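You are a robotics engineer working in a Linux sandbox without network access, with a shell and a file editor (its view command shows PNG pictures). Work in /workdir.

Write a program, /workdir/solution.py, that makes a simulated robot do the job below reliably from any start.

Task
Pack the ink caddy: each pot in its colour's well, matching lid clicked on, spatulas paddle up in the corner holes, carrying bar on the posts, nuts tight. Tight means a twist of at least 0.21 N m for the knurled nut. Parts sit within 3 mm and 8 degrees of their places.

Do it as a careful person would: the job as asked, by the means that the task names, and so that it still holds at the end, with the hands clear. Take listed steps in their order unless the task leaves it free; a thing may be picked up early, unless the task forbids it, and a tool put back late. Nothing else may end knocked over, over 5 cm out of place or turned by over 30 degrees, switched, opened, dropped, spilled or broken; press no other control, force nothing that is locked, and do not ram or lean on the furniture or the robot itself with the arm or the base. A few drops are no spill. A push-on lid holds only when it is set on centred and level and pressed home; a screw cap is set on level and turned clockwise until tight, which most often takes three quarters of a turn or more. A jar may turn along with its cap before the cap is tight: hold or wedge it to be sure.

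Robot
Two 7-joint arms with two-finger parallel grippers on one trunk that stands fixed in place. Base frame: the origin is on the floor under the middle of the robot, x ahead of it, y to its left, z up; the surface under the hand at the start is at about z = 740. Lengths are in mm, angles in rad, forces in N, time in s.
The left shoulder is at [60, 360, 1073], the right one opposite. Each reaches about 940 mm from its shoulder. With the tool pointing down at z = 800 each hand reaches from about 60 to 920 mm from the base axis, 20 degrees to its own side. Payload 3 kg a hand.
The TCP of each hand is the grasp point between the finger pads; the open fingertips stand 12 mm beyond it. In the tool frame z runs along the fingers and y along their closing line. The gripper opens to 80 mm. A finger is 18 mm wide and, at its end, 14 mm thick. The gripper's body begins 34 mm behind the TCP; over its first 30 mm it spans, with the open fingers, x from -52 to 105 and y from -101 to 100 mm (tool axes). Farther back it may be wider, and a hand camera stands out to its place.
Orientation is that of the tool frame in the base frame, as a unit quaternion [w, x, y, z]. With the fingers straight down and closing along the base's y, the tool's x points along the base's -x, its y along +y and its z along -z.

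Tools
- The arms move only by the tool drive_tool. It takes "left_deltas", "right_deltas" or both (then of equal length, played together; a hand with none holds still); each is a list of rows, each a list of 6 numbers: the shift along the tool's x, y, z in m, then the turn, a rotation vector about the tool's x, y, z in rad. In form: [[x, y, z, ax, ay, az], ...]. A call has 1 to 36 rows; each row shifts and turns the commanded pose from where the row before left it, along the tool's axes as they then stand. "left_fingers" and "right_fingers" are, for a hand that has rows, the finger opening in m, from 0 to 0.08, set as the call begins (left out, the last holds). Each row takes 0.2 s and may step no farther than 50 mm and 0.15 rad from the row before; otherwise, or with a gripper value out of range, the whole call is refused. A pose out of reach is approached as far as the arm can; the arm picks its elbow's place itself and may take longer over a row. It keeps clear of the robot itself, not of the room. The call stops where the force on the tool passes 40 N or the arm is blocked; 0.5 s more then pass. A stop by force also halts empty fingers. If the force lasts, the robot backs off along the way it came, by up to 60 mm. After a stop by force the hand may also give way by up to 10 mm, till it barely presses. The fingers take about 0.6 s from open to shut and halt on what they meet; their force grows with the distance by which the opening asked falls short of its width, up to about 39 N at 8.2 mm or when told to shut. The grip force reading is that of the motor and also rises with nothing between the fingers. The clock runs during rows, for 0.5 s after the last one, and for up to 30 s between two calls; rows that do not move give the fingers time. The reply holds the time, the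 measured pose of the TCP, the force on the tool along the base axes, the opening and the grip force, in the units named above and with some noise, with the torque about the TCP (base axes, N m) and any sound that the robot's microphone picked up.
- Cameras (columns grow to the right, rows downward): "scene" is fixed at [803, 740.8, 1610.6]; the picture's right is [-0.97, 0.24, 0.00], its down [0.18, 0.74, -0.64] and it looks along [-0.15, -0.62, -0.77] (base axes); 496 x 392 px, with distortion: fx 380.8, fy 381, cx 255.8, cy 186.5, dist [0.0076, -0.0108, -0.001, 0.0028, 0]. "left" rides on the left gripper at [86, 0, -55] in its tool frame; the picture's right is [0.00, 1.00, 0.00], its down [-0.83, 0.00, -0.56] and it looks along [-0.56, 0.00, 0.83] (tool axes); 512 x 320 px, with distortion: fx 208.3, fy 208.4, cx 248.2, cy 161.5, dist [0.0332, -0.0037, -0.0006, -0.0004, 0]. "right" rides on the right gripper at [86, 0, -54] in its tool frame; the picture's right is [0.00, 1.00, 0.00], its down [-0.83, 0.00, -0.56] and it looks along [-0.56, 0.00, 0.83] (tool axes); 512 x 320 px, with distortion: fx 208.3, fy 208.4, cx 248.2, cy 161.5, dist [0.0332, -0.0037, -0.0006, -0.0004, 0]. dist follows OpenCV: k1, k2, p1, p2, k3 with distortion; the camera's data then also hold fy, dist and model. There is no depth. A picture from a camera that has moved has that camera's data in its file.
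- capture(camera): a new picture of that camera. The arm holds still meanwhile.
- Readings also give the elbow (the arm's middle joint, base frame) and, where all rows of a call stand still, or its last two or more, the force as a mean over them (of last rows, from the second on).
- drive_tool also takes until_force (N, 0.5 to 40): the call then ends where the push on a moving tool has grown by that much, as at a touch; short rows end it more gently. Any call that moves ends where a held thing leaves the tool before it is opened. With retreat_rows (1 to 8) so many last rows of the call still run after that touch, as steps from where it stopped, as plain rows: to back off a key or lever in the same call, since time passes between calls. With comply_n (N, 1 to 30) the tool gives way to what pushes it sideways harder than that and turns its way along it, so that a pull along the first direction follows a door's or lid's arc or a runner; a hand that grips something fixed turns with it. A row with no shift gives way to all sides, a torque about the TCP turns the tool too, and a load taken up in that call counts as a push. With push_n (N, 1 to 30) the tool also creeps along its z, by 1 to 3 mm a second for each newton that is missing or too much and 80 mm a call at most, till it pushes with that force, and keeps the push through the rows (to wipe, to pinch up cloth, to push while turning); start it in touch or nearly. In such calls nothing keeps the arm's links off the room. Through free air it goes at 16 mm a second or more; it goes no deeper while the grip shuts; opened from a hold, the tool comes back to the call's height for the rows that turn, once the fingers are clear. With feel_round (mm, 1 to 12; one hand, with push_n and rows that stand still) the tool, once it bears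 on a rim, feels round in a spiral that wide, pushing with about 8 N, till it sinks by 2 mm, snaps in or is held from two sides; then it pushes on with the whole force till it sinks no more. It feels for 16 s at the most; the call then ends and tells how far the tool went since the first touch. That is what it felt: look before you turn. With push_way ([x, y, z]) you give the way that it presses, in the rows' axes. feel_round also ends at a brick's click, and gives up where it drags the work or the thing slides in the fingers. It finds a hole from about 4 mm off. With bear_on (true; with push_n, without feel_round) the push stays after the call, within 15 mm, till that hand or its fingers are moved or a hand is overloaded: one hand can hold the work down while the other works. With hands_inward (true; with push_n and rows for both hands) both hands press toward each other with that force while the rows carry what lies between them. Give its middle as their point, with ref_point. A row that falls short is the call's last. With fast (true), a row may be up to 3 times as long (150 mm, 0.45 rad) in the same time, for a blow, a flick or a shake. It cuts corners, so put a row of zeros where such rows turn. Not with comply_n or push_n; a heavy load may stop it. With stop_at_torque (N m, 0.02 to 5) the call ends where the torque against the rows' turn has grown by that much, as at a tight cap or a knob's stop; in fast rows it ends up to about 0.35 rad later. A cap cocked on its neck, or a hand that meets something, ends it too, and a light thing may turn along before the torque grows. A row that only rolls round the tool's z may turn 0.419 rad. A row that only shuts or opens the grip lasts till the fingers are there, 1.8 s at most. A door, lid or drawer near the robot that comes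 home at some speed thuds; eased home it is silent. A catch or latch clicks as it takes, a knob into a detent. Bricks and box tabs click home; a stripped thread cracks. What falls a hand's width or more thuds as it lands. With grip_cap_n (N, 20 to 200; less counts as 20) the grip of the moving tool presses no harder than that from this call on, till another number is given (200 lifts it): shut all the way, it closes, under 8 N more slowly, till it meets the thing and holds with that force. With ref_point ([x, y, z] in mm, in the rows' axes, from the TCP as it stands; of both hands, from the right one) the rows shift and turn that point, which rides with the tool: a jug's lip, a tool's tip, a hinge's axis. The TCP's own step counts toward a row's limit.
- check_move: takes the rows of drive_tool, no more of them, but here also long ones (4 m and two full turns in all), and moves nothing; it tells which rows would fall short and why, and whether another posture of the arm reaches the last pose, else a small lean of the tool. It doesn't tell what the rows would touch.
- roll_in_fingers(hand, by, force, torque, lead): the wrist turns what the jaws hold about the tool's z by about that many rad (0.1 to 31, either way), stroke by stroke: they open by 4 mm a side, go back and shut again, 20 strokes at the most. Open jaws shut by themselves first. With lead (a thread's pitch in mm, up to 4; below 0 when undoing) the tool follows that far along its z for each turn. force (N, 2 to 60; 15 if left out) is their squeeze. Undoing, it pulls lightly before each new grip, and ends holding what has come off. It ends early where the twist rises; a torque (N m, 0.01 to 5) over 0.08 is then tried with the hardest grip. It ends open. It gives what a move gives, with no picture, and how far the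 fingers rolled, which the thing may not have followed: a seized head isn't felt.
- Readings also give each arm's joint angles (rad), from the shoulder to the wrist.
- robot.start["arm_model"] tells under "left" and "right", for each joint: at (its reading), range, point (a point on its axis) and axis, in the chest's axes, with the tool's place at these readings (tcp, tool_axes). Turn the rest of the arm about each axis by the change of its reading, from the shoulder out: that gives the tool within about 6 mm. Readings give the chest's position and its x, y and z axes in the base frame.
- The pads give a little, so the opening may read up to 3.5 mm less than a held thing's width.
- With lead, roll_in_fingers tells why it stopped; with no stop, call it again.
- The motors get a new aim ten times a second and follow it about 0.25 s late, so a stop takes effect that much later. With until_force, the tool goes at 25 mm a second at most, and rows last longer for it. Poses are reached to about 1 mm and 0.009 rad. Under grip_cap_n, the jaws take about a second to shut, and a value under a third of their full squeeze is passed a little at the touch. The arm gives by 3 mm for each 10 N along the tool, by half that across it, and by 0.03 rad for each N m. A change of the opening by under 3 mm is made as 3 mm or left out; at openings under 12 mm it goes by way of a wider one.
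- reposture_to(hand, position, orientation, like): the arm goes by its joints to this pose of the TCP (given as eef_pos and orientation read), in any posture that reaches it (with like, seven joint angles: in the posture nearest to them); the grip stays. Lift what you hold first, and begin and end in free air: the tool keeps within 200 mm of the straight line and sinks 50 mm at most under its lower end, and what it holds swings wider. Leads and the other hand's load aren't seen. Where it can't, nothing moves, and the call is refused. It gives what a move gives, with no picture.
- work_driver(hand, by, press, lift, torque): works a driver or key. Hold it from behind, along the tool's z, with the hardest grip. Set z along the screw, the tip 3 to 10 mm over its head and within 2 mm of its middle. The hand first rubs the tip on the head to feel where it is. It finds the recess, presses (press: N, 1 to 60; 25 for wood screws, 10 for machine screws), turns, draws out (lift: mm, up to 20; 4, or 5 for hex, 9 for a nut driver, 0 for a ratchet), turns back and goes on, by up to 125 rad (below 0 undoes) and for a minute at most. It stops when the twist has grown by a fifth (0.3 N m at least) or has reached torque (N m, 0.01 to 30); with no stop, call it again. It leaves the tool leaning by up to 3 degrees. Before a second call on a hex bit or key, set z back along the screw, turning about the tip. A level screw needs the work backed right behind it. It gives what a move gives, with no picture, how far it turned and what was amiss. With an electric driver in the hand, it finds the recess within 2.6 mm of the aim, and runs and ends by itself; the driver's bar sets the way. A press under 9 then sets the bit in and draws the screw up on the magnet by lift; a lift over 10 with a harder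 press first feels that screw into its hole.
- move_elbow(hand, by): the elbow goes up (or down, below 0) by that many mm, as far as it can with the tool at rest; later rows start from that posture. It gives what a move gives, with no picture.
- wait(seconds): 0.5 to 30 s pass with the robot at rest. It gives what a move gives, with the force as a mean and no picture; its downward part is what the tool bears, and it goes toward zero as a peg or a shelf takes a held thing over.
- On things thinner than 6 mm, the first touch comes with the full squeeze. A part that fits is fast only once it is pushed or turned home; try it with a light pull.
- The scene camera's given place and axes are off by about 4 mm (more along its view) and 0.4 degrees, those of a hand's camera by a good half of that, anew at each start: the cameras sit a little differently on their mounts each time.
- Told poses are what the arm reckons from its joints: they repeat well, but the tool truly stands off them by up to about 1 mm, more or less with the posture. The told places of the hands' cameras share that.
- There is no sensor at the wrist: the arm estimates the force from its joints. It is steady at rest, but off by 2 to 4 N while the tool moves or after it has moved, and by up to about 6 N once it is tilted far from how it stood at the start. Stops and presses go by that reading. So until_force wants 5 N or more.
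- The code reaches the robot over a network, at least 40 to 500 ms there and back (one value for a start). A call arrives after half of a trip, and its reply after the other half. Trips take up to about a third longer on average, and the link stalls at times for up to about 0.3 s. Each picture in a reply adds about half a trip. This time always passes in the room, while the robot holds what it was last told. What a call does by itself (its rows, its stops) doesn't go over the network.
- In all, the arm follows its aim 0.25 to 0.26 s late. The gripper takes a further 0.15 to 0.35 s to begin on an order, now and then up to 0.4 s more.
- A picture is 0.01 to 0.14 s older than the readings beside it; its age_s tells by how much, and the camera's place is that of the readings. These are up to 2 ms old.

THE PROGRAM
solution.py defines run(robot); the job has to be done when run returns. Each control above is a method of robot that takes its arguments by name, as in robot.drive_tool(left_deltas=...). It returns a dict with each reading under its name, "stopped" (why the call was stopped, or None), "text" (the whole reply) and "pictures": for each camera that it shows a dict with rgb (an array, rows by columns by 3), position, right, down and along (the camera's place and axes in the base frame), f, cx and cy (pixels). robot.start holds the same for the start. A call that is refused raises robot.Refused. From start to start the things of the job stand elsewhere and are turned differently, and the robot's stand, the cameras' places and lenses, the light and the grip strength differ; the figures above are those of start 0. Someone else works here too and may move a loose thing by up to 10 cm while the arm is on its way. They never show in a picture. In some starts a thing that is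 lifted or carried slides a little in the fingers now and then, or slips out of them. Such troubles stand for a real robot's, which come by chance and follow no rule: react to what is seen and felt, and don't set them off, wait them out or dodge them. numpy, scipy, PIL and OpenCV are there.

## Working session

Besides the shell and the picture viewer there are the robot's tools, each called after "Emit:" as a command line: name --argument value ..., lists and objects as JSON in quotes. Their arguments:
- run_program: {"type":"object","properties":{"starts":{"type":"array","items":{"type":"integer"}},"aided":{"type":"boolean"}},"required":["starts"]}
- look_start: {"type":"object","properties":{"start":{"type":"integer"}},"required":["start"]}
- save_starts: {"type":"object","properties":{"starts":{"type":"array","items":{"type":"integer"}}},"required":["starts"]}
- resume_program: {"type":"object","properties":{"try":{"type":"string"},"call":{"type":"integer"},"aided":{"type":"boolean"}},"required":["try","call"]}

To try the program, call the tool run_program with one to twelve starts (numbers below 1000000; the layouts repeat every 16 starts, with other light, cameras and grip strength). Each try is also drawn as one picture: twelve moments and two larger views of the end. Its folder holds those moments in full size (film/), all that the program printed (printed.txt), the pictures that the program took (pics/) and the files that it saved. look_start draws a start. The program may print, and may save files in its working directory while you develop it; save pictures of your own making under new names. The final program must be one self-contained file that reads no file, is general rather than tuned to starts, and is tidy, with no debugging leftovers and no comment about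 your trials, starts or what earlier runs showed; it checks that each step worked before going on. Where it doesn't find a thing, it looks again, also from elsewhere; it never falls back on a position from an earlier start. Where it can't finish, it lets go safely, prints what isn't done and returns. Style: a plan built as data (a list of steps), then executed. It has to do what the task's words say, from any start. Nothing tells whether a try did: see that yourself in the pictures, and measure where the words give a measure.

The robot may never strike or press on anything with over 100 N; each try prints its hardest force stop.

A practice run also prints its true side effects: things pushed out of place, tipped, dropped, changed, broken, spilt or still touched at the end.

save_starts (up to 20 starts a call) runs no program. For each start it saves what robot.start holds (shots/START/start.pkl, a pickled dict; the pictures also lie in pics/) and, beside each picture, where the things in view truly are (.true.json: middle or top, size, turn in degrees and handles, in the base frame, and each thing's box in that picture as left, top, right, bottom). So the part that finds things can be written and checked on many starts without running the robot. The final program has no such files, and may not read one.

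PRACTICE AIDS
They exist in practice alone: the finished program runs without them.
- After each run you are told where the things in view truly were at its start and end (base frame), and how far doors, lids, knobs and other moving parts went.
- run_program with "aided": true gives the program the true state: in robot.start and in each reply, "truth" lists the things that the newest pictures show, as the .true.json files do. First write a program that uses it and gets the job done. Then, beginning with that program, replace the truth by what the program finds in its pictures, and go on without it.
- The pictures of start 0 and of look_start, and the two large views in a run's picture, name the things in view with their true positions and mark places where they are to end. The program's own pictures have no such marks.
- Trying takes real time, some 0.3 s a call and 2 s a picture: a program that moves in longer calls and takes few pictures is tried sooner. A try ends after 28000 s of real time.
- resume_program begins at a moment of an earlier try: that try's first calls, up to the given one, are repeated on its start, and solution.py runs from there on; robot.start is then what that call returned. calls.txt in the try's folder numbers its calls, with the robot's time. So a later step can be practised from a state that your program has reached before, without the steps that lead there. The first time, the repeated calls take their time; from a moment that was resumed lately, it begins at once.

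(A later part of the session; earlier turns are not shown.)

```bash
cd /workdir && cat src/a_core.py src/b_arm.py
```

```text
"""Pack the ink caddy: pots, lids, spatulas, carrying bar and nuts.

Lengths are in mm and angles in rad. A pose is a 4 x 4 matrix in the base frame. Every thing
has an edge model that is fitted to the hand cameras' pictures, before it is gripped, while it
is held over its place and after it is let go.
"""
from collections import namedtuple
from contextlib import suppress
from functools import lru_cache
from itertools import product

import cv2
import numpy as np
from scipy.ndimage import maximum_filter, minimum_filter, uniform_filter1d
from scipy.optimize import least_squares, linear_sum_assignment
from scipy.spatial.transform import Rotation

DEG = np.pi / 180
UP = np.array([0.0, 0.0, 1.0])
inverse = np.linalg.inv
norm = np.linalg.norm


class Trouble(Exception):
    """A step did not work out."""


class Impasse(Exception):
    """It is useless or unsafe to go on."""


# ---------------------------------------------------------------- poses

def pose(at=(0, 0, 0), turn=(0, 0, 0)):
    result = np.eye(4)
    result[:3, :3] = Rotation.from_rotvec(turn).as_matrix()
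    result[:3, 3] = at
    return result


def upright(x, y, z, yaw=0.0):
    return pose((x, y, z), (0, 0, yaw))


def raised(frame, height):
    return pose((0, 0, height)) @ frame


def apply(frame, points):
    return np.asarray(points) @ frame[:3, :3].T + frame[:3, 3]


def turn_of(frame):
    return Rotation.from_matrix(frame[:3, :3]).as_rotvec()


def yaw_of(frame):
    return np.arctan2(frame[1, 0] - frame[0, 1], frame[0, 0] + frame[1, 1])


def tilt_of(frame):
    return np.arccos(np.clip(frame[2, 2], -1, 1))


def apart(one, other):
    return norm(one[:2, 3] - other[:2, 3])


def wrap(angle, period=2 * np.pi):
    return (angle + period / 2) % period - period / 2


def unit(vectors):
    return vectors / (norm(vectors, axis=-1, keepdims=True) + 1e-9)


# ---------------------------------------------------------------- shapes

Solid = namedtuple("Solid", "centre half round")


class Shape:
    """Upright boxes and cylinders with the edges that a camera sees on them."""

    def __init__(self):
        self.solids, self.bores = [], []
        self.edges = np.zeros((0, 4, 3))  # point, tangent and the normals of its two faces

    def add_edges(self, *parts):
        self.edges = np.vstack([self.edges, np.stack(np.broadcast_arrays(*parts), axis=1)])
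        return self

    def ring(self, radius, z, at=(0, 0), face=1, wall=False):
        angles = np.linspace(0, 2 * np.pi, int(16 + radius), endpoint=False)
        out = np.column_stack([np.cos(angles), np.sin(angles), 0 * angles])
        return self.add_edges(radius * out + (*at, z), np.cross(UP, out), face * UP, wall * out)

    def cylinder(self, radius, low, high, at=(0, 0), rims=(-1, 1)):
        half = np.array([radius, radius, (high - low) / 2])
        self.solids.append(Solid(np.array([*at, (low + high) / 2]), half, True))
        for face in rims:
            self.ring(radius, high if face > 0 else low, at, face, wall=True)
        return self

    def bore(self, radius, floor, at=(0, 0)):
        self.bores.append(Shape().cylinder(radius, floor, floor + 30, at))
        return self

    def prism(self, profile, half_x, spacing=8):
        """A convex profile, anticlockwise in y and z, drawn out along x."""
        across = np.array([1.0, 0, 0])
        corners = np.insert(np.array(profile, float), 0, 0, axis=1)
        sides = np.roll(corners, -1, axis=0) - corners
        normals = unit(np.cross(sides, across))

        def line(start, way, *faces):
            count = max(2, int(norm(way) / spacing))
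            self.add_edges(start + (np.arange(count)[:, None] + 0.5) / count * way, unit(way), *faces)

        for corner, side, normal, before in zip(corners, sides, normals, np.roll(normals, 1, axis=0)):
            line(corner - half_x * across, 2 * half_x * across, normal, before)
            for face in (across, -across):
                line(corner + half_x * face, side, normal, face)
        return self

    def block(self, half_x, half_y, low, high, at=(0, 0)):
        half = np.array([half_x, half_y, (high - low) / 2])
        self.solids.append(Solid(np.array([*at, (low + high) / 2]), half, False))
        return self

    def box(self, half_x, half_y, height):
        profile = [(-half_y, 0), (half_y, 0), (half_y, height), (-half_y, height)]
        return self.block(half_x, half_y, 0, height).prism(profile, half_x)

    def outline(self, eye):
        """Points and tangents of the edges seen from the eye, all in the shape's frame."""
        sight = unit(eye - self.edges[:, 0])
        facing = np.einsum("ijk,ik->ij", self.edges[:, 2:], sight).max(axis=1) > 0.05
        points, tangents = [self.edges[facing, 0]], [self.edges[facing, 1]]
        for centre, half, is_round in self.solids:
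            way = (eye - centre)[:2]
            if is_round and norm(way) > 1.5 * half[0]:
                heights = np.linspace(-0.8, 0.8, 2 + int(half[2] / 2.5))[:, None] * half[2] * UP
                for side in (-1, 1):
                    angle = np.arctan2(way[1], way[0]) + side * np.arccos(half[0] / norm(way))
                    points.append(centre + heights + half * (np.cos(angle), np.sin(angle), 0))
                    tangents.append(np.tile(UP, (len(heights), 1)))
        points, tangents = np.vstack(points), np.vstack(tangents)
        seen = ~self.hides(points, eye, -0.5)
        return points[seen], tangents[seen]

    def hides(self, points, eye, grown):
        """Whether the lines from the points to the eye pass through the shape."""
        hidden = np.zeros(len(points), bool)
        way = eye - points + 1e-7
        for centre, half, is_round in self.solids:
            start, size = points - centre, half + grown
            ends = np.sort([(-size - start) / way, (size - start) / way], axis=0)
            first, last = ends[0].max(axis=1).clip(0), ends[1].min(axis=1).clip(None, 1)
            hit = first < last
            if is_round:
                nearest = -(start * way)[:, :2].sum(axis=1) / (way[:, :2] ** 2).sum(axis=1)
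                nearest = np.clip(nearest, first, last)[:, None]
                hit &= norm((start + nearest * way)[:, :2], axis=1) < size[0]
            hidden |= hit
        return hidden

    def distance(self, points):
        """Distance of points from the shape, below zero inside it."""
        result = np.full(points.shape[:-1], np.inf)
        for centre, half, is_round in self.solids:
            x, y, z = (np.abs(points[..., axis] - centre[axis]) for axis in range(3))
            sides = [np.hypot(x, y) - half[0]] if is_round else [x - half[0], y - half[1]]
            out = np.array(sides + [z - half[2]])
            result = np.minimum(result, norm(out.clip(0), axis=0) + out.max(axis=0).clip(None, 0))
        inside = result < 0.5
        for bore in self.bores:
            result[inside] = np.maximum(result[inside], -bore.distance(points[inside]))
        return result

    def corners(self):
        """The corners of boxes round the solids."""
        return [centre + half * signs for centre, half, _ in self.solids for signs in product((-1, 1), repeat=3)]

    def top(self):
        """The edges that face upward."""
        return self.edges[self.edges[:, 2:, 2].max(axis=1) > 0.5]


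TABLE_Z = 740.0
BOARD_HALF, BOARD_HEIGHT = (165.0, 450.0), 12.0
BOARD_Z = TABLE_Z + BOARD_HEIGHT
STAND_HEIGHT = 18.0
DECK, FLOOR, SHOULDER, STUD_TIP = 24.0, 6.0, 92.0, 114.0  # heights in the caddy
WELLS = [(x, y) for x in (-36.0, 44.0) for y in (-74.0, 0.0, 74.0)]
HOLES = [(x, y) for x in (-62.0, 62.0) for y in (-136.0, 136.0)]
POSTS = [(0.0, 136.0), (0.0, -136.0)]


def caddy_shape():
    shape = Shape().box(88, 155, DECK)
    for well in WELLS:
        shape.ring(31.5, DECK, well).ring(25, DECK, well).bore(25, FLOOR, well)
    for hole in HOLES:
        shape.ring(6.8, DECK, hole).bore(6.8, FLOOR, hole)
    for post in POSTS:
        shape.cylinder(8, DECK, SHOULDER, post, rims=(1,))
        shape.cylinder(4, SHOULDER, STUD_TIP, post, rims=())
    return shape


def spatula_shape():
    profile = [(4.5, 70), (9, 82), (9, 112), (6, 116), (-6, 116), (-9, 112), (-9, 82), (-4.5, 70)]
    handle = Shape().cylinder(6, 1, 68, rims=(-1,))
    return handle.block(2, 4.5, 68, 116).block(2, 9, 82, 112).prism(profile, 2, spacing=2)


CADDY = caddy_shape()
BOARD = Shape().box(*BOARD_HALF, BOARD_HEIGHT)
POT = (Shape().cylinder(24, 1, 49.4, rims=(-1,)).ring(23.5, 50, wall=True).ring(22, 50)
       .ring(24.2, 20.3, face=0, wall=True).ring(24.2, 35.3, face=0, wall=True))
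LID = Shape().cylinder(27, 0.4, 12.6).ring(24.5, 0.4, face=-1)
NUT = Shape().cylinder(14.8, 5, 16).cylinder(9, 0, 5, rims=(-1,)).ring(4.1, 16).ring(4.1, 0, face=-1)
REST = Shape().box(15, 6, 8)
STAND = Shape().cylinder(12.5, 0, STAND_HEIGHT).bore(6.8, 0)
SPATULA = spatula_shape()
BAR = Shape().box(12, 152, 11).ring(5, 11, POSTS[0]).ring(5, 11, POSTS[1])


# ---------------------------------------------------------------- pictures

def edge_field(colours):
    """The directions of a picture's edges, as vectors of the doubled angle."""
    tone = cv2.GaussianBlur(np.log(colours + 30), (0, 0), 0.7)
    down, right = np.gradient(tone, axis=(0, 1))
    doubled = np.dstack([(right ** 2 - down ** 2).sum(axis=2), (-2 * down * right).sum(axis=2)])
    return doubled / ((down ** 2 + right ** 2).sum(axis=2, keepdims=True) + 0.002)


class View:
    """A picture with its camera; mount corrects the camera's told pose."""

    def __init__(self, picture, mount=np.eye(4)):
        self.told = pose(picture["position"])
        axes = np.column_stack([picture["right"], picture["down"], picture["along"]])
        self.told[:3, :3] = Rotation.from_matrix(axes).as_matrix()
        self.focal = np.array([picture["f"], picture.get("fy", picture["f"])])
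        self.centre = np.array([picture["cx"], picture["cy"]])
        self.dist = picture.get("dist", [0] * 5)
        self.rgb = np.asarray(picture["rgb"], np.float32)
        self.free = np.zeros(self.rgb.shape[:2], np.float32)
        self.free[4:-4, 4:-4] = 1
        self.field = edge_field(self.rgb)
        self.set_mount(mount)

    def set_mount(self, mount):
        self.camera = self.told @ mount
        self.eye = self.camera[:3, 3]

    def pixels(self, points):
        local = (points - self.eye) @ self.camera[:3, :3]
        depth = np.maximum(local[..., 2], 1e-3)
        x, y = (local[..., 0] / depth).clip(-5, 5), (local[..., 1] / depth).clip(-5, 5)
        k1, k2, p1, p2, k3 = self.dist
        r2 = np.minimum(x * x + y * y, 3)
        gain = 1 + r2 * (k1 + r2 * (k2 + r2 * k3))
        bent = [x * gain + 2 * p1 * x * y + p2 * (r2 + 2 * x * x),
                y * gain + 2 * p2 * x * y + p1 * (r2 + 2 * y * y)]
        return np.stack(bent, axis=-1) * self.focal + self.centre

    def cover(self, points, margin):
        """Marks the part of the picture that these points enclose as hidden."""
        hull = cv2.convexHull(np.round(self.pixels(points)).astype(np.int32))
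        cv2.fillConvexPoly(self.free, hull, 0)
        cv2.polylines(self.free, [hull], True, 0, 2 * margin)

    @staticmethod
    def sample(image, pixels, method=cv2.INTER_LINEAR):
        grid = pixels.reshape(len(pixels), -1, 2).astype(np.float32)
        return cv2.remap(image, grid, None, method).reshape(pixels.shape[:-1] + image.shape[2:])

    def shows(self, points, others=()):
        """Which of the points are in the picture and not hidden by the other things."""
        if not len(points):
            return np.zeros(0, bool)
        seen = self.sample(self.free, self.pixels(points)) > 0.99
        for other in others:
            back = inverse(other.pose)
            seen &= ~other.shape.hides(apply(back, points), apply(back, self.eye), other.halo)
        return seen

    def outline(self, shape, frame, others=()):
        points, tangents = shape.outline(apply(inverse(frame), self.eye))
        points, tangents = apply(frame, points), tangents @ frame[:3, :3].T
        seen = self.shows(points, others)
        return points[seen], tangents[seen]

    def strange_edges(self, known):
        """The picture's edges without those of the known things, blurred for rough searches."""
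        strange = self.free.copy()
        for thing in known:
            points, tangents = self.outline(thing.shape, thing.pose, set(known) - {thing})
            dashes = self.pixels(np.stack([points - 4 * tangents, points + 4 * tangents], axis=1))
            cv2.polylines(strange, np.round(dashes).astype(np.int32), False, 0.2, 2)
        return cv2.GaussianBlur(self.field * strange[..., None], (0, 0), 1.3)

    def accord(self, field, points, tangents, shifts):
        """For each shift of the model points, how well they follow the field's edges, in sum."""
        right, down = unit(self.pixels(points + 0.3 * tangents) - self.pixels(points)).T
        doubled = np.column_stack([down ** 2 - right ** 2, 2 * down * right])
        return np.tensordot(self.sample(field, self.pixels(points + shifts[:, None])), doubled)

    def find_edges(self, points, tangents, reach):
        """For model points: the picture's normal, how far along it an edge lies, how clear it is."""
        pixels = self.pixels(points)
        along = unit(self.pixels(points + 0.3 * tangents) - pixels)
        normal = along[:, ::-1] * (1, -1)
        steps = np.arange(-reach - 1, reach + 1.01, 0.5)
        grid = (pixels[:, None, None] + steps[:, None, None] * normal[:, None, None]
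                + np.array([-1.2, 0, 1.2])[:, None] * along[:, None, None])
        patch = self.sample(self.rgb, grid, cv2.INTER_CUBIC)
        profile = patch.mean(axis=2)
        slope = norm(profile[:, 2:] - profile[:, :-2], axis=2)
        askew = norm(patch[:, 2:-2, 2] - patch[:, 2:-2, 0], axis=2) / 2.4
        before, here, after, steps = slope[:, :-2], slope[:, 1:-1], slope[:, 2:], steps[2:-2]
        contrast = (here - 1.5 * askew).clip(0) / (profile[:, 2:-2].mean(axis=2) + 40)
        clear = contrast / (contrast + 0.04) * ((here >= before) & (here > after))
        best = np.arange(len(points)), (clear * np.exp(-0.5 * (steps / reach) ** 2)).argmax(axis=1)
        bend = np.minimum(before[best] - 2 * here[best] + after[best], -1e-6)
        offset = steps[best[1]] + 0.25 * np.clip((before[best] - after[best]) / bend, -1, 1)
        return normal, offset, clear[best]


Fit = namedtuple("Fit", "pose support count")


def fit(shape, guess, views, leeway, others=(), axes=None, reaches=(4, 3, 2, 1.5, 1.5)):
    """Moves a shape from a guess until its edges lie on the pictures' edges.

    leeway says how far it may be expected to shift along and turn about the axes.
    """
    axes = pose(guess[:3, 3]) if axes is None else axes
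    leeway, change = np.array(leeway, float), np.zeros(6)
    frame, agreement = guess, np.zeros(0)
    for reach in reaches:
        rows, offsets, weights = [], [], []
        for view in views:
            points, tangents = view.outline(shape, frame, others)
< truncated lines 349-370 >
...spans):
    """All shifts along x, y and z, each given as (how far, in what steps)."""
    ticks = [np.arange(-far, far + 0.01, step) for far, step in spans]
    return np.stack(np.meshgrid(*ticks), axis=-1).reshape(-1, 3)


def search(shape, guesses, shifts, views, others=(), count=2):
    """The shifted guesses that agree best with the pictures' edges."""
    ranked = []
    for guess in guesses:
        total, seen = np.zeros(len(shifts)), 4
        for view in views:
            points, tangents = view.outline(shape, guess, others)
            if len(points):
                total, seen = total + view.accord(view.field, points, tangents, shifts), seen + len(points)
        ranked.append((total.max() / seen, pose(shifts[total.argmax()]) @ guess))
    return [frame for _, frame in sorted(ranked, key=lambda entry: -entry[0])[:count]]


def sweep(shape, frame, shifts, fields, count=32):
    """Roughly, how well a shape agrees with each view's field of edges at many far-flung shifts."""
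    total = 0
    for view, field in fields.items():
        points, tangents = shape.outline(apply(inverse(frame), view.eye))
        some = np.linspace(0, len(points) - 1, count).astype(int)
        total += view.accord(field, apply(frame, points[some]), tangents[some] @ frame[:3, :3].T, shifts)
    return total / (count * len(fields))


class Chart:
    """Pictures laid onto level planes, to search an area for outlines."""

    def __init__(self, views, middle, half, cell=1.5):
        self.views, self.cell = views, cell
        ticks = [np.arange(m - h, m + h, cell) for m, h in zip(middle, half)]
        self.grid = np.stack(np.meshgrid(*ticks, indexing="ij"), axis=-1)
        self.fields = {}

    def layers(self, z):
        """For each picture its colours on the plane and how much they count."""
        points = np.dstack([self.grid, np.full(self.grid.shape[:2], z)])
        for view in self.views:
            pixels = view.pixels(points)
            free = cv2.erode(view.sample(view.free, pixels), np.ones((3, 3))) > 0.99
            sharp = (view.eye[2] - z) / norm(points - view.eye, axis=2) ** 3 * view.focal.prod()
            yield view.sample(view.rgb, pixels), (free * sharp.clip(0, 1)).astype(np.float32)

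    def field(self, z):
        if z not in self.fields:
            total, weight = 0, 0.02
            for colours, counts in self.layers(z):
                total = total + counts[..., None] * edge_field(colours)
                weight = weight + counts[..., None]
            self.fields[z] = (total / weight).astype(np.float32)
        return self.fields[z]

    def peaks(self, score, count, spacing):
        tops = np.argwhere(score == maximum_filter(score, 2 * int(spacing / self.cell) + 1))
        return [tuple(top) for top in tops[np.argsort(-score[tuple(tops.T)])[:count]]]

    def ochre_spots(self, z, radius, count):
        """Places at this height that look more ochre than their surroundings."""
        total, weight = 0, 0.02
        for colours, counts in self.layers(z):
            tone = np.log(colours + 10)
            total = total + counts * (tone[..., :2].mean(axis=2) - tone[..., 2]).clip(0.2, 1.0)
            weight = weight + counts
        fine, wide = (cv2.GaussianBlur(total / weight, (0, 0), size * radius / self.cell)
                      for size in (0.4, 1.2))
        return [self.grid[top] for top in self.peaks(fine - wide, count, 15) if (fine - wide)[top] > 0.05]

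    def match(self, edges, z, count=1, yaws=(0.0,), spacing=12):
        """The poses, with their feet at z, at which these edges fit best, and how well."""
        half = int(norm(edges[:, 0, :2], axis=1).max() / self.cell) + 2
        scores = np.zeros((len(yaws),) + self.grid.shape[:2], np.float32)
        for score, yaw in zip(scores, yaws):
            for height in np.unique(edges[:, 0, 2]):
                level = edges[edges[:, 0, 2] == height]
                cells = np.round(apply(upright(0, 0, 0, yaw), level[:, 0])[:, :2] / self.cell)
                angle = 2 * (np.arctan2(level[:, 1, 1], level[:, 1, 0]) + yaw)
                for channel, wave in enumerate((np.cos, np.sin)):
                    kernel = np.zeros((2 * half + 1, 2 * half + 1), np.float32)
                    np.add.at(kernel, tuple(cells.astype(int).T + half), wave(angle) / len(edges))
                    score += cv2.filter2D(self.field(z + height)[..., channel], -1, kernel,
                                          borderType=cv2.BORDER_CONSTANT)
        best, which = scores.max(axis=0), scores.argmax(axis=0)
        return [(upright(*self.grid[top], z, yaws[which[top]]), best[top])
                for top in self.peaks(best, count, spacing)]


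# ---------------------------------------------------------------- arms

FINGERS_DOWN = np.diag([-1.0, 1.0, -1.0, 1.0])
UPPER_ARM, FOREARM = 327.0, 393.0
WRIST_NEAR, WRIST_FAR, TRUNK_X = 235.0, 712.0, 230.0
TRAVEL_Z, DRAW = BOARD_Z + 160, 28


def tool_pose(at, yaw, lean=0.0, roll=0.0):
    """The tool pointing down; a lean above zero tips its camera's side up."""
    return upright(*at, yaw) @ pose(turn=(roll, 0, 0)) @ pose(turn=(0, lean, 0)) @ FINGERS_DOWN


def heading(tool):
    return yaw_of(tool @ FINGERS_DOWN)


def lean_of(tool):
    return tilt_of(tool @ FINGERS_DOWN)


def way_out(tool):
    """The steepest way up on which the fingers pass what stands between them."""
    return unit(UP - tool[2, 1] * tool[:3, 1])


def backed(tool, distance):
    """The tool drawn off what stands between its fingers, and from there on straight up."""
    return pose(min(distance, DRAW) * way_out(tool) + max(distance - DRAW, 0) * UP) @ tool


def slab(x_from, x_to, y_from, y_to, z):
    ticks = [np.linspace(a, b, 2 + int(abs(b - a) / 7)) for a, b in ((x_from, x_to), (y_from, y_to))]
    return np.stack(np.meshgrid(*ticks, z), axis=-1).reshape(-1, 3)


@lru_cache(64)
def finger_points(opening):
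    """Points on the finger at the tool's +y."""
    levels = ((12, 9, 14), (-9, 9, 15), (-20, 10, 21), (-30, 11, 27))
    return np.vstack([slab(-x, x, opening / 2, opening / 2 + y, z) for z, x, y in levels])


HAND_BODY = np.vstack([slab(-12, 12, -90, 90, -34), slab(-17, 17, -101, 101, -50),
                       slab(-52, -20, -27, 27, -46), slab(72, 108, -24, 24, -50),
                       slab(20, 108, -24, 24, -70), slab(-24, 24, -101, 101, -80),
                       slab(-55, 55, -55, 55, -100)])


def hand_points(opening):
    finger = finger_points(opening)
    return np.vstack([finger, finger * (1, -1, 1), HAND_BODY])


def presses(point):
    """Tool poses in which the shut fingers stand on a point."""
    return [tool_pose(point, yaw * DEG, lean * DEG) @ pose((9 * (lean > 0), 0, -12))
            for yaw, lean in product(range(0, 360, 15), (0, 15, 30, 45))]


class Arm:
    """One arm with its gripper and camera.

    lens is the camera's told pose on the tool; offset shifts the readings so that they agree
    with the newest picture; setbacks are tool poses that have led nowhere.
    """

    def __init__(self, robot, side):
        self.robot, self.side = robot, side
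        self.outward = 1 if side == "left" else -1
        start = robot.start
        self.shoulder = np.add(start["chest position"], start["arm_model"][side]["point"][0])
        self.mount, self.lens, self.offset = np.eye(4), None, np.zeros(3)
        self.clicked = self.emptied = False
        self.read(start)
        self.goal, self.setbacks = self.tool, []
        self.resting = tool_pose((400, 560 * self.outward, 1050), 30 * DEG * self.outward)

    def read(self, reply):
        w, x, y, z = reply[f"{self.side}_orientation"]
        turn = Rotation.from_quat([x, y, z, w]).as_rotvec()
        self.tool = pose(reply[f"{self.side}_eef_pos"] + self.offset, turn)
        self.opening, self.joints = reply[f"{self.side}_opening"], reply[f"{self.side}_joint angles"]
        self.clicked |= "snap" in reply["text"] or "click" in reply["text"]
        self.emptied |= "left the tool" in reply["text"]
        return reply

    def look(self):
        view = View(self.robot.capture(camera=self.side)["pictures"][self.side], self.mount)
        if self.lens is not None:
            change = (view.told @ inverse(self.lens) - self.tool)[:3, 3]
            self.tool, self.offset = pose(change) @ self.tool, self.offset + change
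        for way in (1, -1):
            finger = finger_points(self.opening) * (1, way, 1)
            view.cover(apply(self.tool, finger), 3)
            view.cover(apply(self.tool, np.vstack([finger[-8:], finger[-8:] + (10, 0, -15)])), 6)
        return view

    def bearing(self, at):
        return np.arctan2(at[1] - self.shoulder[1], at[0] - self.shoulder[0])

    def twist(self, tool):
        """The wrist's roll from the middle of its range."""
        return wrap(heading(tool) - self.bearing(tool[:3, 3]) + 45 * DEG * self.outward)

    def spare_reach(self, tool):
        """By how much the arm could reach farther, below zero where it can't take this pose."""
        axis = tool[:3, 2]
        flange = tool[:3, 3] - 207 * axis - self.shoulder
        wrist = flange - 88 * unit(flange - (flange @ axis) * axis)
        span = norm(wrist)
        fold = np.arccos(min((span ** 2 + FOREARM ** 2 - UPPER_ARM ** 2) / (2 * span * FOREARM), 1))
        bend = np.arctan2(-axis[2], axis[:2] @ unit(wrist[:2])) + np.arcsin(wrist[2] / span) - fold
        return min(WRIST_FAR - span, span - WRIST_NEAR, self.shoulder[0] + flange[0] - TRUNK_X,
                   3 * (150 - abs(self.twist(tool)) / DEG), 3 * (16 + bend / DEG))

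    def setbacks_at(self, tool):
        return sum(apart(tool, old) < 30 and (tool * old)[:3, :3].sum() > 2.9 for old in self.setbacks)

    def between(self, start, end, fractions):
        """Poses on the straight way, with the wrist rolling the way round that it can."""
        turn = (self.twist(end) + self.bearing(end[:3, 3])
                - self.twist(start) - self.bearing(start[:3, 3]))
        change = wrap(heading(end) - heading(start))
        change += 2 * np.pi * np.round((turn - change) / (2 * np.pi))
        leans = [turn_of(tool @ FINGERS_DOWN @ upright(0, 0, 0, -heading(tool))) for tool in (start, end)]
        return [pose(start[:3, 3] * (1 - f) + end[:3, 3] * f, leans[0] * (1 - f) + leans[1] * f)
                @ tool_pose((0, 0, 0), heading(start) + change * f) for f in fractions]

    def follow(self, path, opening=None, **options):
        """Moves through poses that lie close together; returns why it was stopped, if it was."""
        self.goal = path[-1] if path else self.tool
        moves = [inverse(a) @ b for a, b in zip([self.tool] + path, path)]
        rows = [np.round([*m[:3, 3] / 1000, *turn_of(m)], 7).tolist() for m in moves] or [[0.0] * 6]
        if opening is not None:
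            options[f"{self.side}_fingers"] = float(min(opening, 80)) / 1000
        for first in range(0, len(rows), 36):
            options[f"{self.side}_deltas"] = rows[first:first + 36]
            stop = self.read(self.robot.drive_tool(**options))["stopped"]
            if stop:
                return stop
        return None

    def drive(self, *goals, step=48.0, **options):
        """Moves straight through the goals, halting at each."""
        path = [self.tool]
        for goal in goals:
            halfway = self.between(path[-1], goal, [0.5])[0]
            turn = 2 * norm(turn_of(inverse(path[-1]) @ halfway))
            count = int(max(norm(goal[:3, 3] - path[-1][:3, 3]) / step, turn / 0.135)) + 1
            strides = np.cumsum([0.5] + [1] * (count - 1) + [0.5] if count > 1 else [1])
            path += self.between(path[-1], goal, strides / count) + [goal]
        return self.follow(path[1:-1], **options)

    def expect_no(self, stop):
        if stop:
            raise Trouble(f"the {self.side} arm was stopped: {stop}")

    def move(self, *goals, within=2.5, **options):
        """Moves through the goals and makes sure that the tool ends at the last one."""
        for _ in range(3):
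            self.expect_no(self.drive(*goals, **options))
            error = inverse(self.tool) @ goals[-1]
            if norm(error[:3, 3]) < within and norm(turn_of(error)) < 0.012 * within:
                return
            goals, options = goals[-1:], {}
        if norm(error[:3, 3]) > within + 2 or norm(turn_of(error)) > 0.05:
            raise Trouble(f"the {self.side} arm does not reach its pose")

    def travel(self, goal, height=TRAVEL_Z, within=2.5, **options):
        """Goes up to the height, across, and down to the goal with a feel for what is in the way."""
        rise, fall = height - self.tool[2, 3], height - goal[2, 3]
        over = raised(goal, max(fall, 0))
        self.move(*[raised(self.tool, rise)] * bool(rise > 1), over, within=10 if fall > 1 else within,
                  **options)
        if fall > 1:
            self.move(goal, within=within, step=10, until_force=12)

    def lower(self, depth, force=7.0, step=4.5):
        """Goes straight down; returns whether it touched something on the way."""
        return bool(self.drive(raised(self.tool, -depth), step=step, until_force=force))

    def shut(self):
        self.drive(opening=0, grip_cap_n=60)
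        self.emptied = False

    def roll(self, by, **options):
        """Turns what the fingers hold; returns how far, and why that stopped early if it did."""
        reply = self.read(self.robot.roll_in_fingers(hand=self.side, by=by, **options))
        return reply["fingers rolled"], reply["stopped"] or ""

    def rise(self, height):
        lack = height - self.tool[2, 3]
        if lack > 1:
            self.drive(backed(self.tool, min(lack, DRAW)), backed(self.tool, lack), step=30)

    def unwind(self):
        """Gives the arm its first posture again if its shoulder has wound up."""
        if abs(self.joints[2]) > 1.3:
            home = tool_pose((500, 340 * self.outward, 1120), 0)
            self.rise(TRAVEL_Z + 60)
            self.drive(home)
            with suppress(self.robot.Refused):
                self.read(self.robot.reposture_to(
                    hand=self.side, position=home[:3, 3].tolist(), orientation=[0.0, 0.0, 1.0, 0.0],
                    like=self.robot.start[f"{self.side}_joint angles"]))

    def park(self):
        if apart(self.tool, self.resting) > 20:
            self.unwind()
            self.travel(self.resting, within=10)

    def viewpoint(self, target, twist, distance):
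        """A pose within reach from which the camera has the target in the middle of its view."""
        outward = (target - self.shoulder) * (1, 1, 0)
        short = max(0, norm(outward) - 720)
        sight = max(distance, 1.2 * short) * UP - short * unit(outward)
        yaw = self.bearing(target) + (twist - 45) * DEG * self.outward
        tilt = unit(np.cross(UP, sight)) * np.arctan2(short, sight[2])
        return pose(target + sight, tilt) @ tool_pose((0, 0, 0), yaw, 6 * DEG)
```

```bash
cd /workdir && cat src/c_sight.py
```

```text
# ---------------------------------------------------------------- the things and where they are

# A hold's middle is given with the thing turned by one of the yaws, so that x leads away from the
# camera and y is the closing line; the TCP stays above that middle by the lift, and the hand may
# roll about x by one of the rolls. Yaws, rolls and tilts are in degrees.
Hold = namedtuple("Hold", "cost middle yaws width lift rolls", defaults=[(0,)])
# sure: the support from which a fit counts; tilts: how it may be tilted when it is put aside.
Kind = namedtuple("Kind", "name shape holds round sure tilts", defaults=[(0, 8, 16, 30, 90, 95, 180)])
ALL_ROUND = range(0, 360, 10)
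POTS = Kind("pot", POT, (Hold(0, (0, 0, 41), ALL_ROUND, 48, 0),), True, 0.36)
LIDS = Kind("lid", LID, (Hold(0, (0, 0, 6.5), ALL_ROUND, 54, 8),), True, 0.42, (0, 16, 30, 45, 60, 90, 180))
NUTS = Kind("nut", NUT, (Hold(0, (0, 0, 10.5), ALL_ROUND, 29, 4.5),), True, 0.38)
SPATULAS = Kind("spatula", SPATULA, (
    *(Hold(0, (0, 0, 97), (yaw,), 18, 5) for yaw in (0, 180)),
    *(Hold(cost, (0, 0, z), ALL_ROUND, 12, 6) for cost, z in ((15, 62), (25, 40), (35, 14)))),
    False, 0.28, (90,))
BARS = Kind("carrying bar", BAR, tuple(
    Hold(abs(x + 62) / 4, (x, 0, 5.5), (yaw,), *across)
    for x in (-62, -78, -124, -140, 0) for yaw in (90, 270)
    for across in ((24, 8.9, (0, 9, -9, 14, -14, 17, -17, 20, -20)), (11, 8, (90, -90)))),
    False, 0.45, (0, 7, 14, 20, 60))
COLOURS = {"red": (155, 45, 42), "yellow": (170, 135, 22), "blue": (50, 72, 130),
           "green": (42, 100, 54), "black": (38, 36, 35), "pink": (165, 85, 115)}
OCHRE = (165, 122, 55)  # wood and brass
PAINT = {POTS: [Shape().ring(14, 49), Shape().ring(24, 28, face=0, wall=True)],
         LIDS: [Shape().ring(16, 13), Shape().ring(16, 6, face=-1)],
         NUTS: [Shape().ring(10, 16), Shape().ring(6.5, 0, face=-1), Shape().ring(14.8, 10, face=0, wall=True)],
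         SPATULAS: [Shape().ring(6, z, face=0, wall=True) for z in (20, 38, 56)]}
WELL_PAINT = [Shape().ring(28.2, DECK)]
CELL = 4.0


def tumbles(yaw_step, tilt_step, bases=((0, 0, 0),), tilts=180):
    """Rows of turns, each of which tips a thing over step by step in one direction."""
    return [[upright(0, 0, 0, yaw * DEG) @ pose(turn=(0, tilt * DEG, 0)) @ pose(turn=np.multiply(base, DEG))
             for tilt in np.arange(-tilts, tilts, tilt_step)]
            for base in bases for yaw in range(0, 180, yaw_step)]


TUMBLES = {POTS: tumbles(15, 15), LIDS: tumbles(20, 10), NUTS: tumbles(30, 22.5),
           SPATULAS: tumbles(6, 6, [(0, 0, 0), (0, 0, 90)]),
           BARS: tumbles(3, 3, [(0, 0, 90), (-69.3, -69.3, -69.3)], 45)}


class Thing:
    """Something on the table.

    Its pose is None as long as it has to be looked for; haunts are poses that it had or was to have.
    """

    halo = 1.0

    def __init__(self, shape, frame=None, kind=None, colour=None):
        self.shape, self.pose, self.kind, self.colour = shape, frame, kind, colour
        self.packed, self.haunts = False, []

    def __str__(self):
        return " ".join(filter(None, (self.colour, self.kind.name)))

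    def lose(self):
        self.haunts.append(self.pose)
        self.pose, self.packed = None, False

    def adopt(self, fits, least):
        """Takes the pose of the best fit if that has enough support; returns whether it has."""
        best = max(fits, key=lambda found: found.support, default=None)
        if best and best.support > least:
            self.pose = untwisted(best.pose) if self.kind.round else best.pose
        return self.pose is not None

    def distance(self, points):
        return self.shape.distance(apply(inverse(self.pose), points))


def middle_of(shape, frame):
    points = apply(frame, shape.edges[:, 0])
    return (points.max(axis=0) + points.min(axis=0)) / 2


def lowest(shape, frame):
    return apply(frame, shape.edges[:, 0])[:, 2].min()


def settled(shape, frame, at, floor):
    """The shape, turned as in the frame, with its middle over a place and its foot on a floor."""
    return pose((*(at - middle_of(shape, frame)[:2]), floor - lowest(shape, frame))) @ frame


def untwisted(frame):
    """A round thing's pose without a turn about its own axis, and level if it nearly is."""
    tilt = tilt_of(frame)
    if np.sin(tilt) < 0.08:
        return pose(frame[:3, 3], (0, np.pi * round(tilt / np.pi), 0))
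    return upright(*frame[:3, 3], np.arctan2(frame[1, 2], frame[0, 2])) @ pose(turn=(0, tilt, 0))


def unlike(thing, one, other):
    """Whether a thing is turned so differently in two poses that it looks different."""
    axes = slice(2 * thing.kind.round, 3)
    return np.abs((one[:3, axes] * other[:3, axes]).sum(axis=0)).min() < 0.92 or one[:3, 2] @ other[:3, 2] < 0


def nearest_views(views, at, count=4):
    ends = np.array([at, at + 20 * UP])
    return sorted((view for view in views if view.shows(ends).all()),
                  key=lambda view: norm(view.eye - at))[:count]


def tint(rgb):
    """The hue as a vector that is short for grey, and that gloss changes little."""
    chroma = rgb - np.mean(rgb)
    return chroma / (norm(chroma) + 0.1 * np.mean(rgb) + 4)


def colour_misfit(names, views, frame, paint):
    """How unlike each named colour the painted rings of a thing look."""
    misfits = []
    for ring in paint:
        points = apply(frame, ring.edges[:, 0])
        normals = ring.edges[:, 2:].sum(axis=1) @ frame[:3, :3].T
        samples = []
        for view in nearest_views(views, points.mean(axis=0), 5):
            seen = view.shows(points) & ((normals * unit(view.eye - points)).sum(axis=1) > 0.3)
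            if seen.sum() > 2:
                samples.append(np.median(view.sample(view.rgb, view.pixels(points[seen])), axis=0))
        if samples:
            shade = tint(np.median(samples, axis=0))
            misfits.append([norm(shade - tint(np.array(COLOURS.get(name, OCHRE)))) for name in names])
    return np.mean(misfits, axis=0) if misfits else np.ones(len(names))


def find_caddy(view, middle, half, yaws):
    guess = Chart([view], middle, half, 3).match(CADDY.top(), BOARD_Z, yaws=yaws)[0][0]
    return fit(CADDY, guess, [view], (6, 6, 4, 0.01, 0.01, 0.04), reaches=(6, 4, 3, 2, 1.5, 1.5))


def calibrate(views, caddy):
    """How a hand's camera sits on its mount, and the caddy's pose, from views of the caddy."""
    sights = []
    for view in views:
        found = find_caddy(view, caddy[:2, 3], (200, 200), [yaw_of(caddy)])
        if found.support > 0.4 and apart(found.pose, caddy) < 20:
            points = view.outline(CADDY, found.pose)[0]
            sights.append((view, apply(inverse(found.pose), points), view.pixels(points)))
    if len(sights) < 3:
        raise Trouble("the caddy is not seen from enough sides")

    def poses(x):
        return pose(3 * x[:3], 0.005 * x[3:6]), caddy @ upright(*(x[6:] * (30, 30, 0.3, 0.05)))

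    def misses(x):
        mount, frame = poses(x)
        parts = [x]
        for view, points, pixels in sights:
            view.set_mount(mount)
            miss = view.pixels(apply(frame, points)) - pixels
            parts.append(8 * miss.ravel() / np.sqrt(len(points)))
        return np.hstack(parts)

    solution = least_squares(misses, np.zeros(10))
    if solution.cost > 40:
        raise Trouble("the views of the caddy disagree")
    return poses(solution.x)


class Bench:
    """What is known of the table: the board, the caddy, the fixtures and the loose things."""

    def __init__(self):
        self.board, self.caddy, self.fixtures = Thing(BOARD), Thing(CADDY), []
        self.things = [Thing(kind.shape, None, kind, colour) for kind in (POTS, LIDS) for colour in COLOURS]
        self.things += [Thing(kind.shape, None, kind) for kind in [BARS] + 2 * [NUTS] + 4 * [SPATULAS]]

    def all_of(self, kind):
        return [thing for thing in self.things if thing.kind is kind]

    def missing(self):
        return [thing for thing in self.things if thing.pose is None]

    def around(self, at, radius, but=None):
        """The caddy, fixtures and things that come within about the radius of a place."""
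        return [thing for thing in [self.caddy] + self.fixtures + self.things
                if thing is not but and thing.pose is not None
                and thing.distance(np.array([[at[0], at[1], thing.pose[2, 3]]]))[0] < radius]

    def floor_gap(self, points):
        return np.minimum(self.board.distance(points), points[..., 2] - TABLE_Z)

    def floors(self, at):
        """The heights on which something at this place can stand."""
        outside = (np.abs(apply(inverse(self.board.pose), (*at[:2], 0))[:2]) - BOARD_HALF).max()
        return [z for z, possible in ((BOARD_Z, outside < 8), (TABLE_Z, outside > -8)) if possible]

    def clearance(self, points, but=None):
        """For each set of points, the room to the board's side, to things and to the space under them."""
        flat = points.reshape(-1, 3)
        middle, span = (flat.max(axis=0) + flat.min(axis=0)) / 2, norm(np.ptp(flat, axis=0)[:2]) / 2
        room = np.where(points[..., 2] < BOARD_Z - 3, self.board.distance(points), 20).min(axis=-1, initial=20)
        for thing in self.around(middle, span + 20, but):
            level = np.maximum(points, (-np.inf, -np.inf, lowest(thing.shape, thing.pose)))
            room = np.minimum(room, thing.distance(level).min(axis=-1))
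        return room

    def move_caddy(self, frame):
        for thing in self.things:
            if thing.packed:
                thing.pose = frame @ inverse(self.caddy.pose) @ thing.pose
        self.caddy.pose = frame

    def measure_caddy(self, view):
        """Updates the caddy from one picture; returns whether it is seen near where it was."""
        others = self.around(self.caddy.pose[:3, 3], 260, self.caddy)
        for shifts in (lattice((0, 1), (0, 1), (0, 1)), lattice((15, 2.5), (15, 2.5), (0, 1))):
            guess = upright(*self.caddy.pose[:2, 3], BOARD_Z, yaw_of(self.caddy.pose))
            guess = search(CADDY, [guess], shifts, [view], others)[0]
            found = fit(CADDY, guess, [view], (2, 2, 0.5, 0.001, 0.001, 0.01), others)
            if found.support > 0.4 and found.count > 40:
                self.move_caddy(found.pose)
                return True
        return False

    def trace_caddy(self, views):
        """Searches far and wide for a caddy that has been moved; returns whether it is found."""
        yaws = yaw_of(self.caddy.pose) + np.arange(-44, 45, 2) * DEG
        chart = Chart(views, self.caddy.pose[:2, 3], (300, 340), 3)
        self.move_caddy(chart.match(CADDY.top(), BOARD_Z, yaws=yaws)[0][0])
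        return any([self.measure_caddy(view) for view in views])

    def measure(self, thing, guesses, views, span=5.0):
        """The best fit of a thing that rests near one of the guesses."""
        kind, at = thing.kind, middle_of(thing.shape, guesses[0])
        views = nearest_views(views, at)
        others = self.around(at, 90, thing)
        fits = []
        for guess in search(kind.shape, guesses, lattice((span, 1.25), (span, 1.25), (0, 1)), views, others,
                            count=1 + len(guesses) // 12):
            sway = 0.15 if np.sin(tilt_of(guess)) > 0.1 else 0.004
            leeway = (2, 2, 0.4, sway, sway, {SPATULAS: 0.3, BARS: 0.03}.get(kind, sway))
            foot = guess[:3, 3] if tilt_of(guess) < 0.1 else middle_of(kind.shape, guess)
            fits.append(fit(kind.shape, guess, views, leeway, others, pose(foot)))
        best = max(fits, key=lambda found: found.support)
        return best._replace(pose=untwisted(best.pose)) if kind.round else best

    def candidates(self, kind, chart):
        """Groups of poses, each for one place that may hold a thing of this kind."""
        if kind in (POTS, LIDS, BARS):
            yaws = np.arange(0, 180, 2) * DEG if kind is BARS else [0.0]
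            for z in (BOARD_Z, TABLE_Z) + (BOARD_Z + 8,) * (kind is BARS):
                for frame, score in chart.match(kind.shape.top(), z, 14, yaws):
                    if score > 0.45 and (kind is BARS or z in self.floors(frame[:2, 3])):
                        yield [frame]
            return
        for at in chart.ochre_spots(BOARD_Z + 8, 14, 30):
            if kind is SPATULAS:
                yield [upright(*at, BOARD_Z, yaw * DEG) for yaw in range(0, 180, 30)]
            else:
                turns = [upright(0, 0, 0, yaw * DEG) @ pose(turn=(0, tilt * DEG, 0))
                         for tilt in (0, 25, 45, 90, 180) for yaw in range(0, 360 if tilt % 180 else 1, 30)]
                yield [settled(NUT, turn, at, z) for z in self.floors(at) for turn in turns]

    def relief(self, spots, but=None):
        """The heights of the table, or of what is known to stand on it, at places in a list."""
        heights = np.full(len(spots), TABLE_Z)
        for thing in [self.board] + self.around(spots.mean(axis=0), np.inf, but):
            corners = apply(thing.pose, thing.shape.corners())
            low, high = corners.min(axis=0), corners.max(axis=0)
            near = ((spots > low) & (spots < high))[:, :2].all(axis=1)
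            levels = np.arange(high[2], low[2], -2)
            inside = thing.distance(spots[near, None] * (1, 1, 0) + levels[:, None] * UP) < 0.5
            heights[near] = np.maximum(heights[near], (inside * levels).max(axis=1))
        return heights

    def resting_poses(self, kind, at, half):
        """For each turn of a thing: its pose at the place, and the shifts after which it could rest."""
        corners = kind.shape.edges[:, 0] - middle_of(kind.shape, np.eye(4))
        margin, count = int(norm(corners, axis=1).max() / CELL) + 2, 2 * int(half / CELL) + 1
        far = (margin + count // 2) * CELL
        shifts = lattice((far, CELL), (far, CELL), (0, 1))
        side = count + 2 * margin
        relief = minimum_filter(self.relief(at + shifts).reshape(side, side), 2) - at[2]
        shifts = shifts.reshape(side, side, 3)[margin:-margin, margin:-margin]
        for turns in TUMBLES[kind]:
            heights = np.full((len(turns), count, count), -np.inf)
            for height, turn in zip(heights, turns):
                for x, y, z in apply(turn, corners):
                    row, column = margin + round(y / CELL), margin + round(x / CELL)
                    np.maximum(height, relief[row:row + count, column:column + count] - z, out=height)
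            stable = heights <= minimum_filter(heights, (3, 1, 1), mode="wrap")
            for height, turn, where in zip(heights, turns, stable):
                if where.any():
                    frame = pose(at) @ turn @ pose(-middle_of(kind.shape, np.eye(4)))
                    yield frame, shifts[where] + height[where][:, None] * UP

    def refine(self, thing, guess, views):
        """The fit of a thing near a guess, however it may be tilted."""
        middle = pose(middle_of(thing.shape, np.eye(4)))
        others = self.around(apply(guess, middle[:3, 3]), 160, thing)
        guess = search(thing.shape, [guess], lattice((3, 1.5), (3, 1.5), (4.5, 1.5)), views, others)[0]
        leeway = (2, 2, 2, 0.15, 0.15, 0.4 if thing.kind is SPATULAS else 0.15)
        found = fit(thing.shape, guess, views, leeway, others, guess @ middle, (4, 4, 3, 2, 1.5, 1.5))
        if thing.kind.round:
            flipped = found.pose @ middle @ pose(turn=(np.pi, 0, 0)) @ inverse(middle)
            flipped = fit(thing.shape, flipped, views, leeway, others, flipped @ middle)
            found = max(found, flipped, key=lambda found: (found.support - 0.4) * found.count)
        return found._replace(support=found.support - self.doubt(thing, found.pose, views))

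    def doubt(self, thing, frame, views):
        """How much speaks against a pose: no room there, nothing to rest on, the wrong colour."""
        middle, rim = middle_of(thing.shape, frame), apply(frame, thing.shape.edges[:, 0])
        points = np.vstack([rim, (rim + middle) / 2])
        room = self.floor_gap(points)
        for other in self.around(middle, 160, thing):
            room = np.minimum(room, other.distance(points))
        doubt = 1.5 * (room < -4.5).mean() + 0.02 * np.clip(room.min() - 4, 0, 10)
        if thing.kind in PAINT:
            misfit = colour_misfit([thing.colour], views, frame, PAINT[thing.kind])[0]
            doubt += 2 * max(misfit - (0.45 if thing.colour else 0.22), 0)
        return doubt

    def rummage(self, thing, views, at, half, hints):
        """Fits of a thing that lies anyhow and on anything around a place, the best first."""
        known = [self.board] + self.around(at, half + 130, thing)
        fields = {view: view.strange_edges(known) for view in views}
        ranked, guesses = [], []
        for frame, shifts in self.resting_poses(thing.kind, at, half):
            scores = sweep(thing.shape, frame, shifts, fields)
            ranked += [(scores[i], pose(shifts[i]) @ frame) for i in np.argsort(-scores)[:8]]
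        for _, frame in sorted(ranked, key=lambda entry: -entry[0]):
            middle = middle_of(thing.shape, frame)
            near = [other for other, there in guesses if norm(middle - there) < 12]
            if len(near) * half < 300 and all(unlike(thing, frame, other) for other in near):
                guesses.append((frame, middle))
                if len(guesses) == 30:
                    break
        frames = [frame for frame, _ in guesses]
        frames += [frame for frame in hints if norm((middle_of(thing.shape, frame) - at)[:2]) < half + 20]
        fits = [self.refine(thing, frame, views) for frame in frames]
        return sorted(fits, key=lambda found: -found.support)

    def is_vacant(self, shape, frame):
        at = middle_of(shape, frame)
        return all(thing in self.fixtures and shape is not NUT or thing.distance(at[None])[0] > 6
                   and thing.distance(np.array([[*at[:2], thing.pose[2, 3] + 6]]))[0] > 6
                   for thing in self.around(at, 30))

    def spot(self, kind, chart):
        """Gives the missing things of a kind the poses that the chart shows for them."""
        missing = [thing for thing in self.all_of(kind) if thing.pose is None]
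        fits = [self.measure(missing[0], group, chart.views, 7.5)
                for group in self.candidates(kind, chart) if self.is_vacant(kind.shape, group[0])]
        frames = []
        for found in sorted(fits, key=lambda found: -found.support):
            if found.support > kind.sure and all(apart(found.pose, frame) > 22 for frame in frames):
                frames.append(found.pose)
        frames = frames[:len(missing)]
        costs = np.zeros((len(frames), len(missing)))
        if missing[0].colour:
            for row, frame in zip(costs, frames):
                row += colour_misfit([thing.colour for thing in missing], chart.views, frame, PAINT[kind])
        for row, column in zip(*linear_sum_assignment(costs)):
            if costs[row, column] < 0.6:
                missing[column].pose = frames[row]
                self.note_fixtures(missing[column])

    def note_fixtures(self, thing):
        """Adds the stand that a spatula is found in, or the rests under the bar."""
        frame = upright(*thing.pose[:2, 3], BOARD_Z, yaw_of(thing.pose))
        found = []
        if thing.kind is SPATULAS and tilt_of(thing.pose) < 0.2:
            found = [Thing(STAND, frame)]
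        if thing.kind is BARS and abs(thing.pose[2, 3] - BOARD_Z - 8) < 3:
            found = [Thing(REST, frame @ pose((0, y, 0))) for y in (-96, 96)]
        self.fixtures += [new for new in found if all(apart(new.pose, old.pose) > 8 for old in self.fixtures)]

    def check(self, views, at, radius, but=None):
        """Measures the loose things that these pictures show near a place, or marks them lost."""
        for thing in self.around(at, radius, but):
            if thing.kind and not thing.packed:
                middle = middle_of(thing.shape, thing.pose)
                others = self.around(middle, 90, thing)
                clear = [view for view in views if norm(view.eye - middle) < 380
                         and view.shows(apply(thing.pose, thing.shape.top()[:, 0]), others).mean() > 0.7]
                if clear:
                    found = self.measure(thing, [thing.pose], clear)
                    if found.support > 0.8 * thing.kind.sure:
                        thing.pose = found.pose
                    elif found.count:
                        thing.lose()

    def take_stock(self, views, middle, half):
        chart = Chart(views, middle[:2], half)
        for kind in (POTS, LIDS, BARS, SPATULAS, NUTS):
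            if any(thing.kind is kind for thing in self.missing()):
                self.spot(kind, chart)


class Terrain:
    """The heights all over the table, to find ways on which a load can stay low."""

    def __init__(self, bench, load):
        spots = bench.board.pose[:3, 3] + lattice((150 * CELL, CELL), (210 * CELL, CELL), (0, 1))
        self.heights = bench.relief(spots, load).clip(BOARD_Z).reshape(421, 301).astype(np.float32)
        self.spots = spots[:, :2].reshape(421, 301, 2)

    def spread(self, radius):
        disc = cv2.getStructuringElement(cv2.MORPH_ELLIPSE, (2 * int(radius / CELL) + 1,) * 2)
        return cv2.dilate(self.heights, disc)

    def gaps(self, points):
        """For each set of points, how high it is above what lies under it or close by."""
        ground = View.sample(self.spread(12), (points[..., :2] - self.spots[0, 0]) / CELL, cv2.INTER_NEAREST)
        return (points[..., 2] - ground.clip(BOARD_Z)).min(axis=-1)

    def route(self, start, end, shoulder):
        """A line between two places that leads round high things and stays within reach."""
        spots = self.spots[::3, ::3]
        climb = np.maximum(self.spread(48), self.spread(100) - 70)[::3, ::3] - BOARD_Z
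        cost = 1 + 0.1 * climb + (np.abs(norm(spots - shoulder[:2], axis=2) - 540) - 220).clip(0)
        first, last = (np.unravel_index(norm(spots - at, axis=2).argmin(), cost.shape) for at in (start, end))
        steps = [step for step in product((-1, 0, 1), repeat=2) if any(step)]
        ahead = np.full(cost.shape, np.inf)
        ahead[last] = 0
        for _ in range(sum(cost.shape)):
            ahead = np.min([ahead] + [np.roll(ahead, step, (0, 1)) + norm(step) * cost for step in steps], axis=0)
        cells = [first]
        while cells[-1] != last:
            cells.append(min((tuple(np.add(cells[-1], step)) for step in steps), key=ahead.__getitem__))
        line = uniform_filter1d(np.array([spots[cell] for cell in cells]), 5, axis=0, mode="nearest")
        return np.vstack([start, line[1:-1], end])
```

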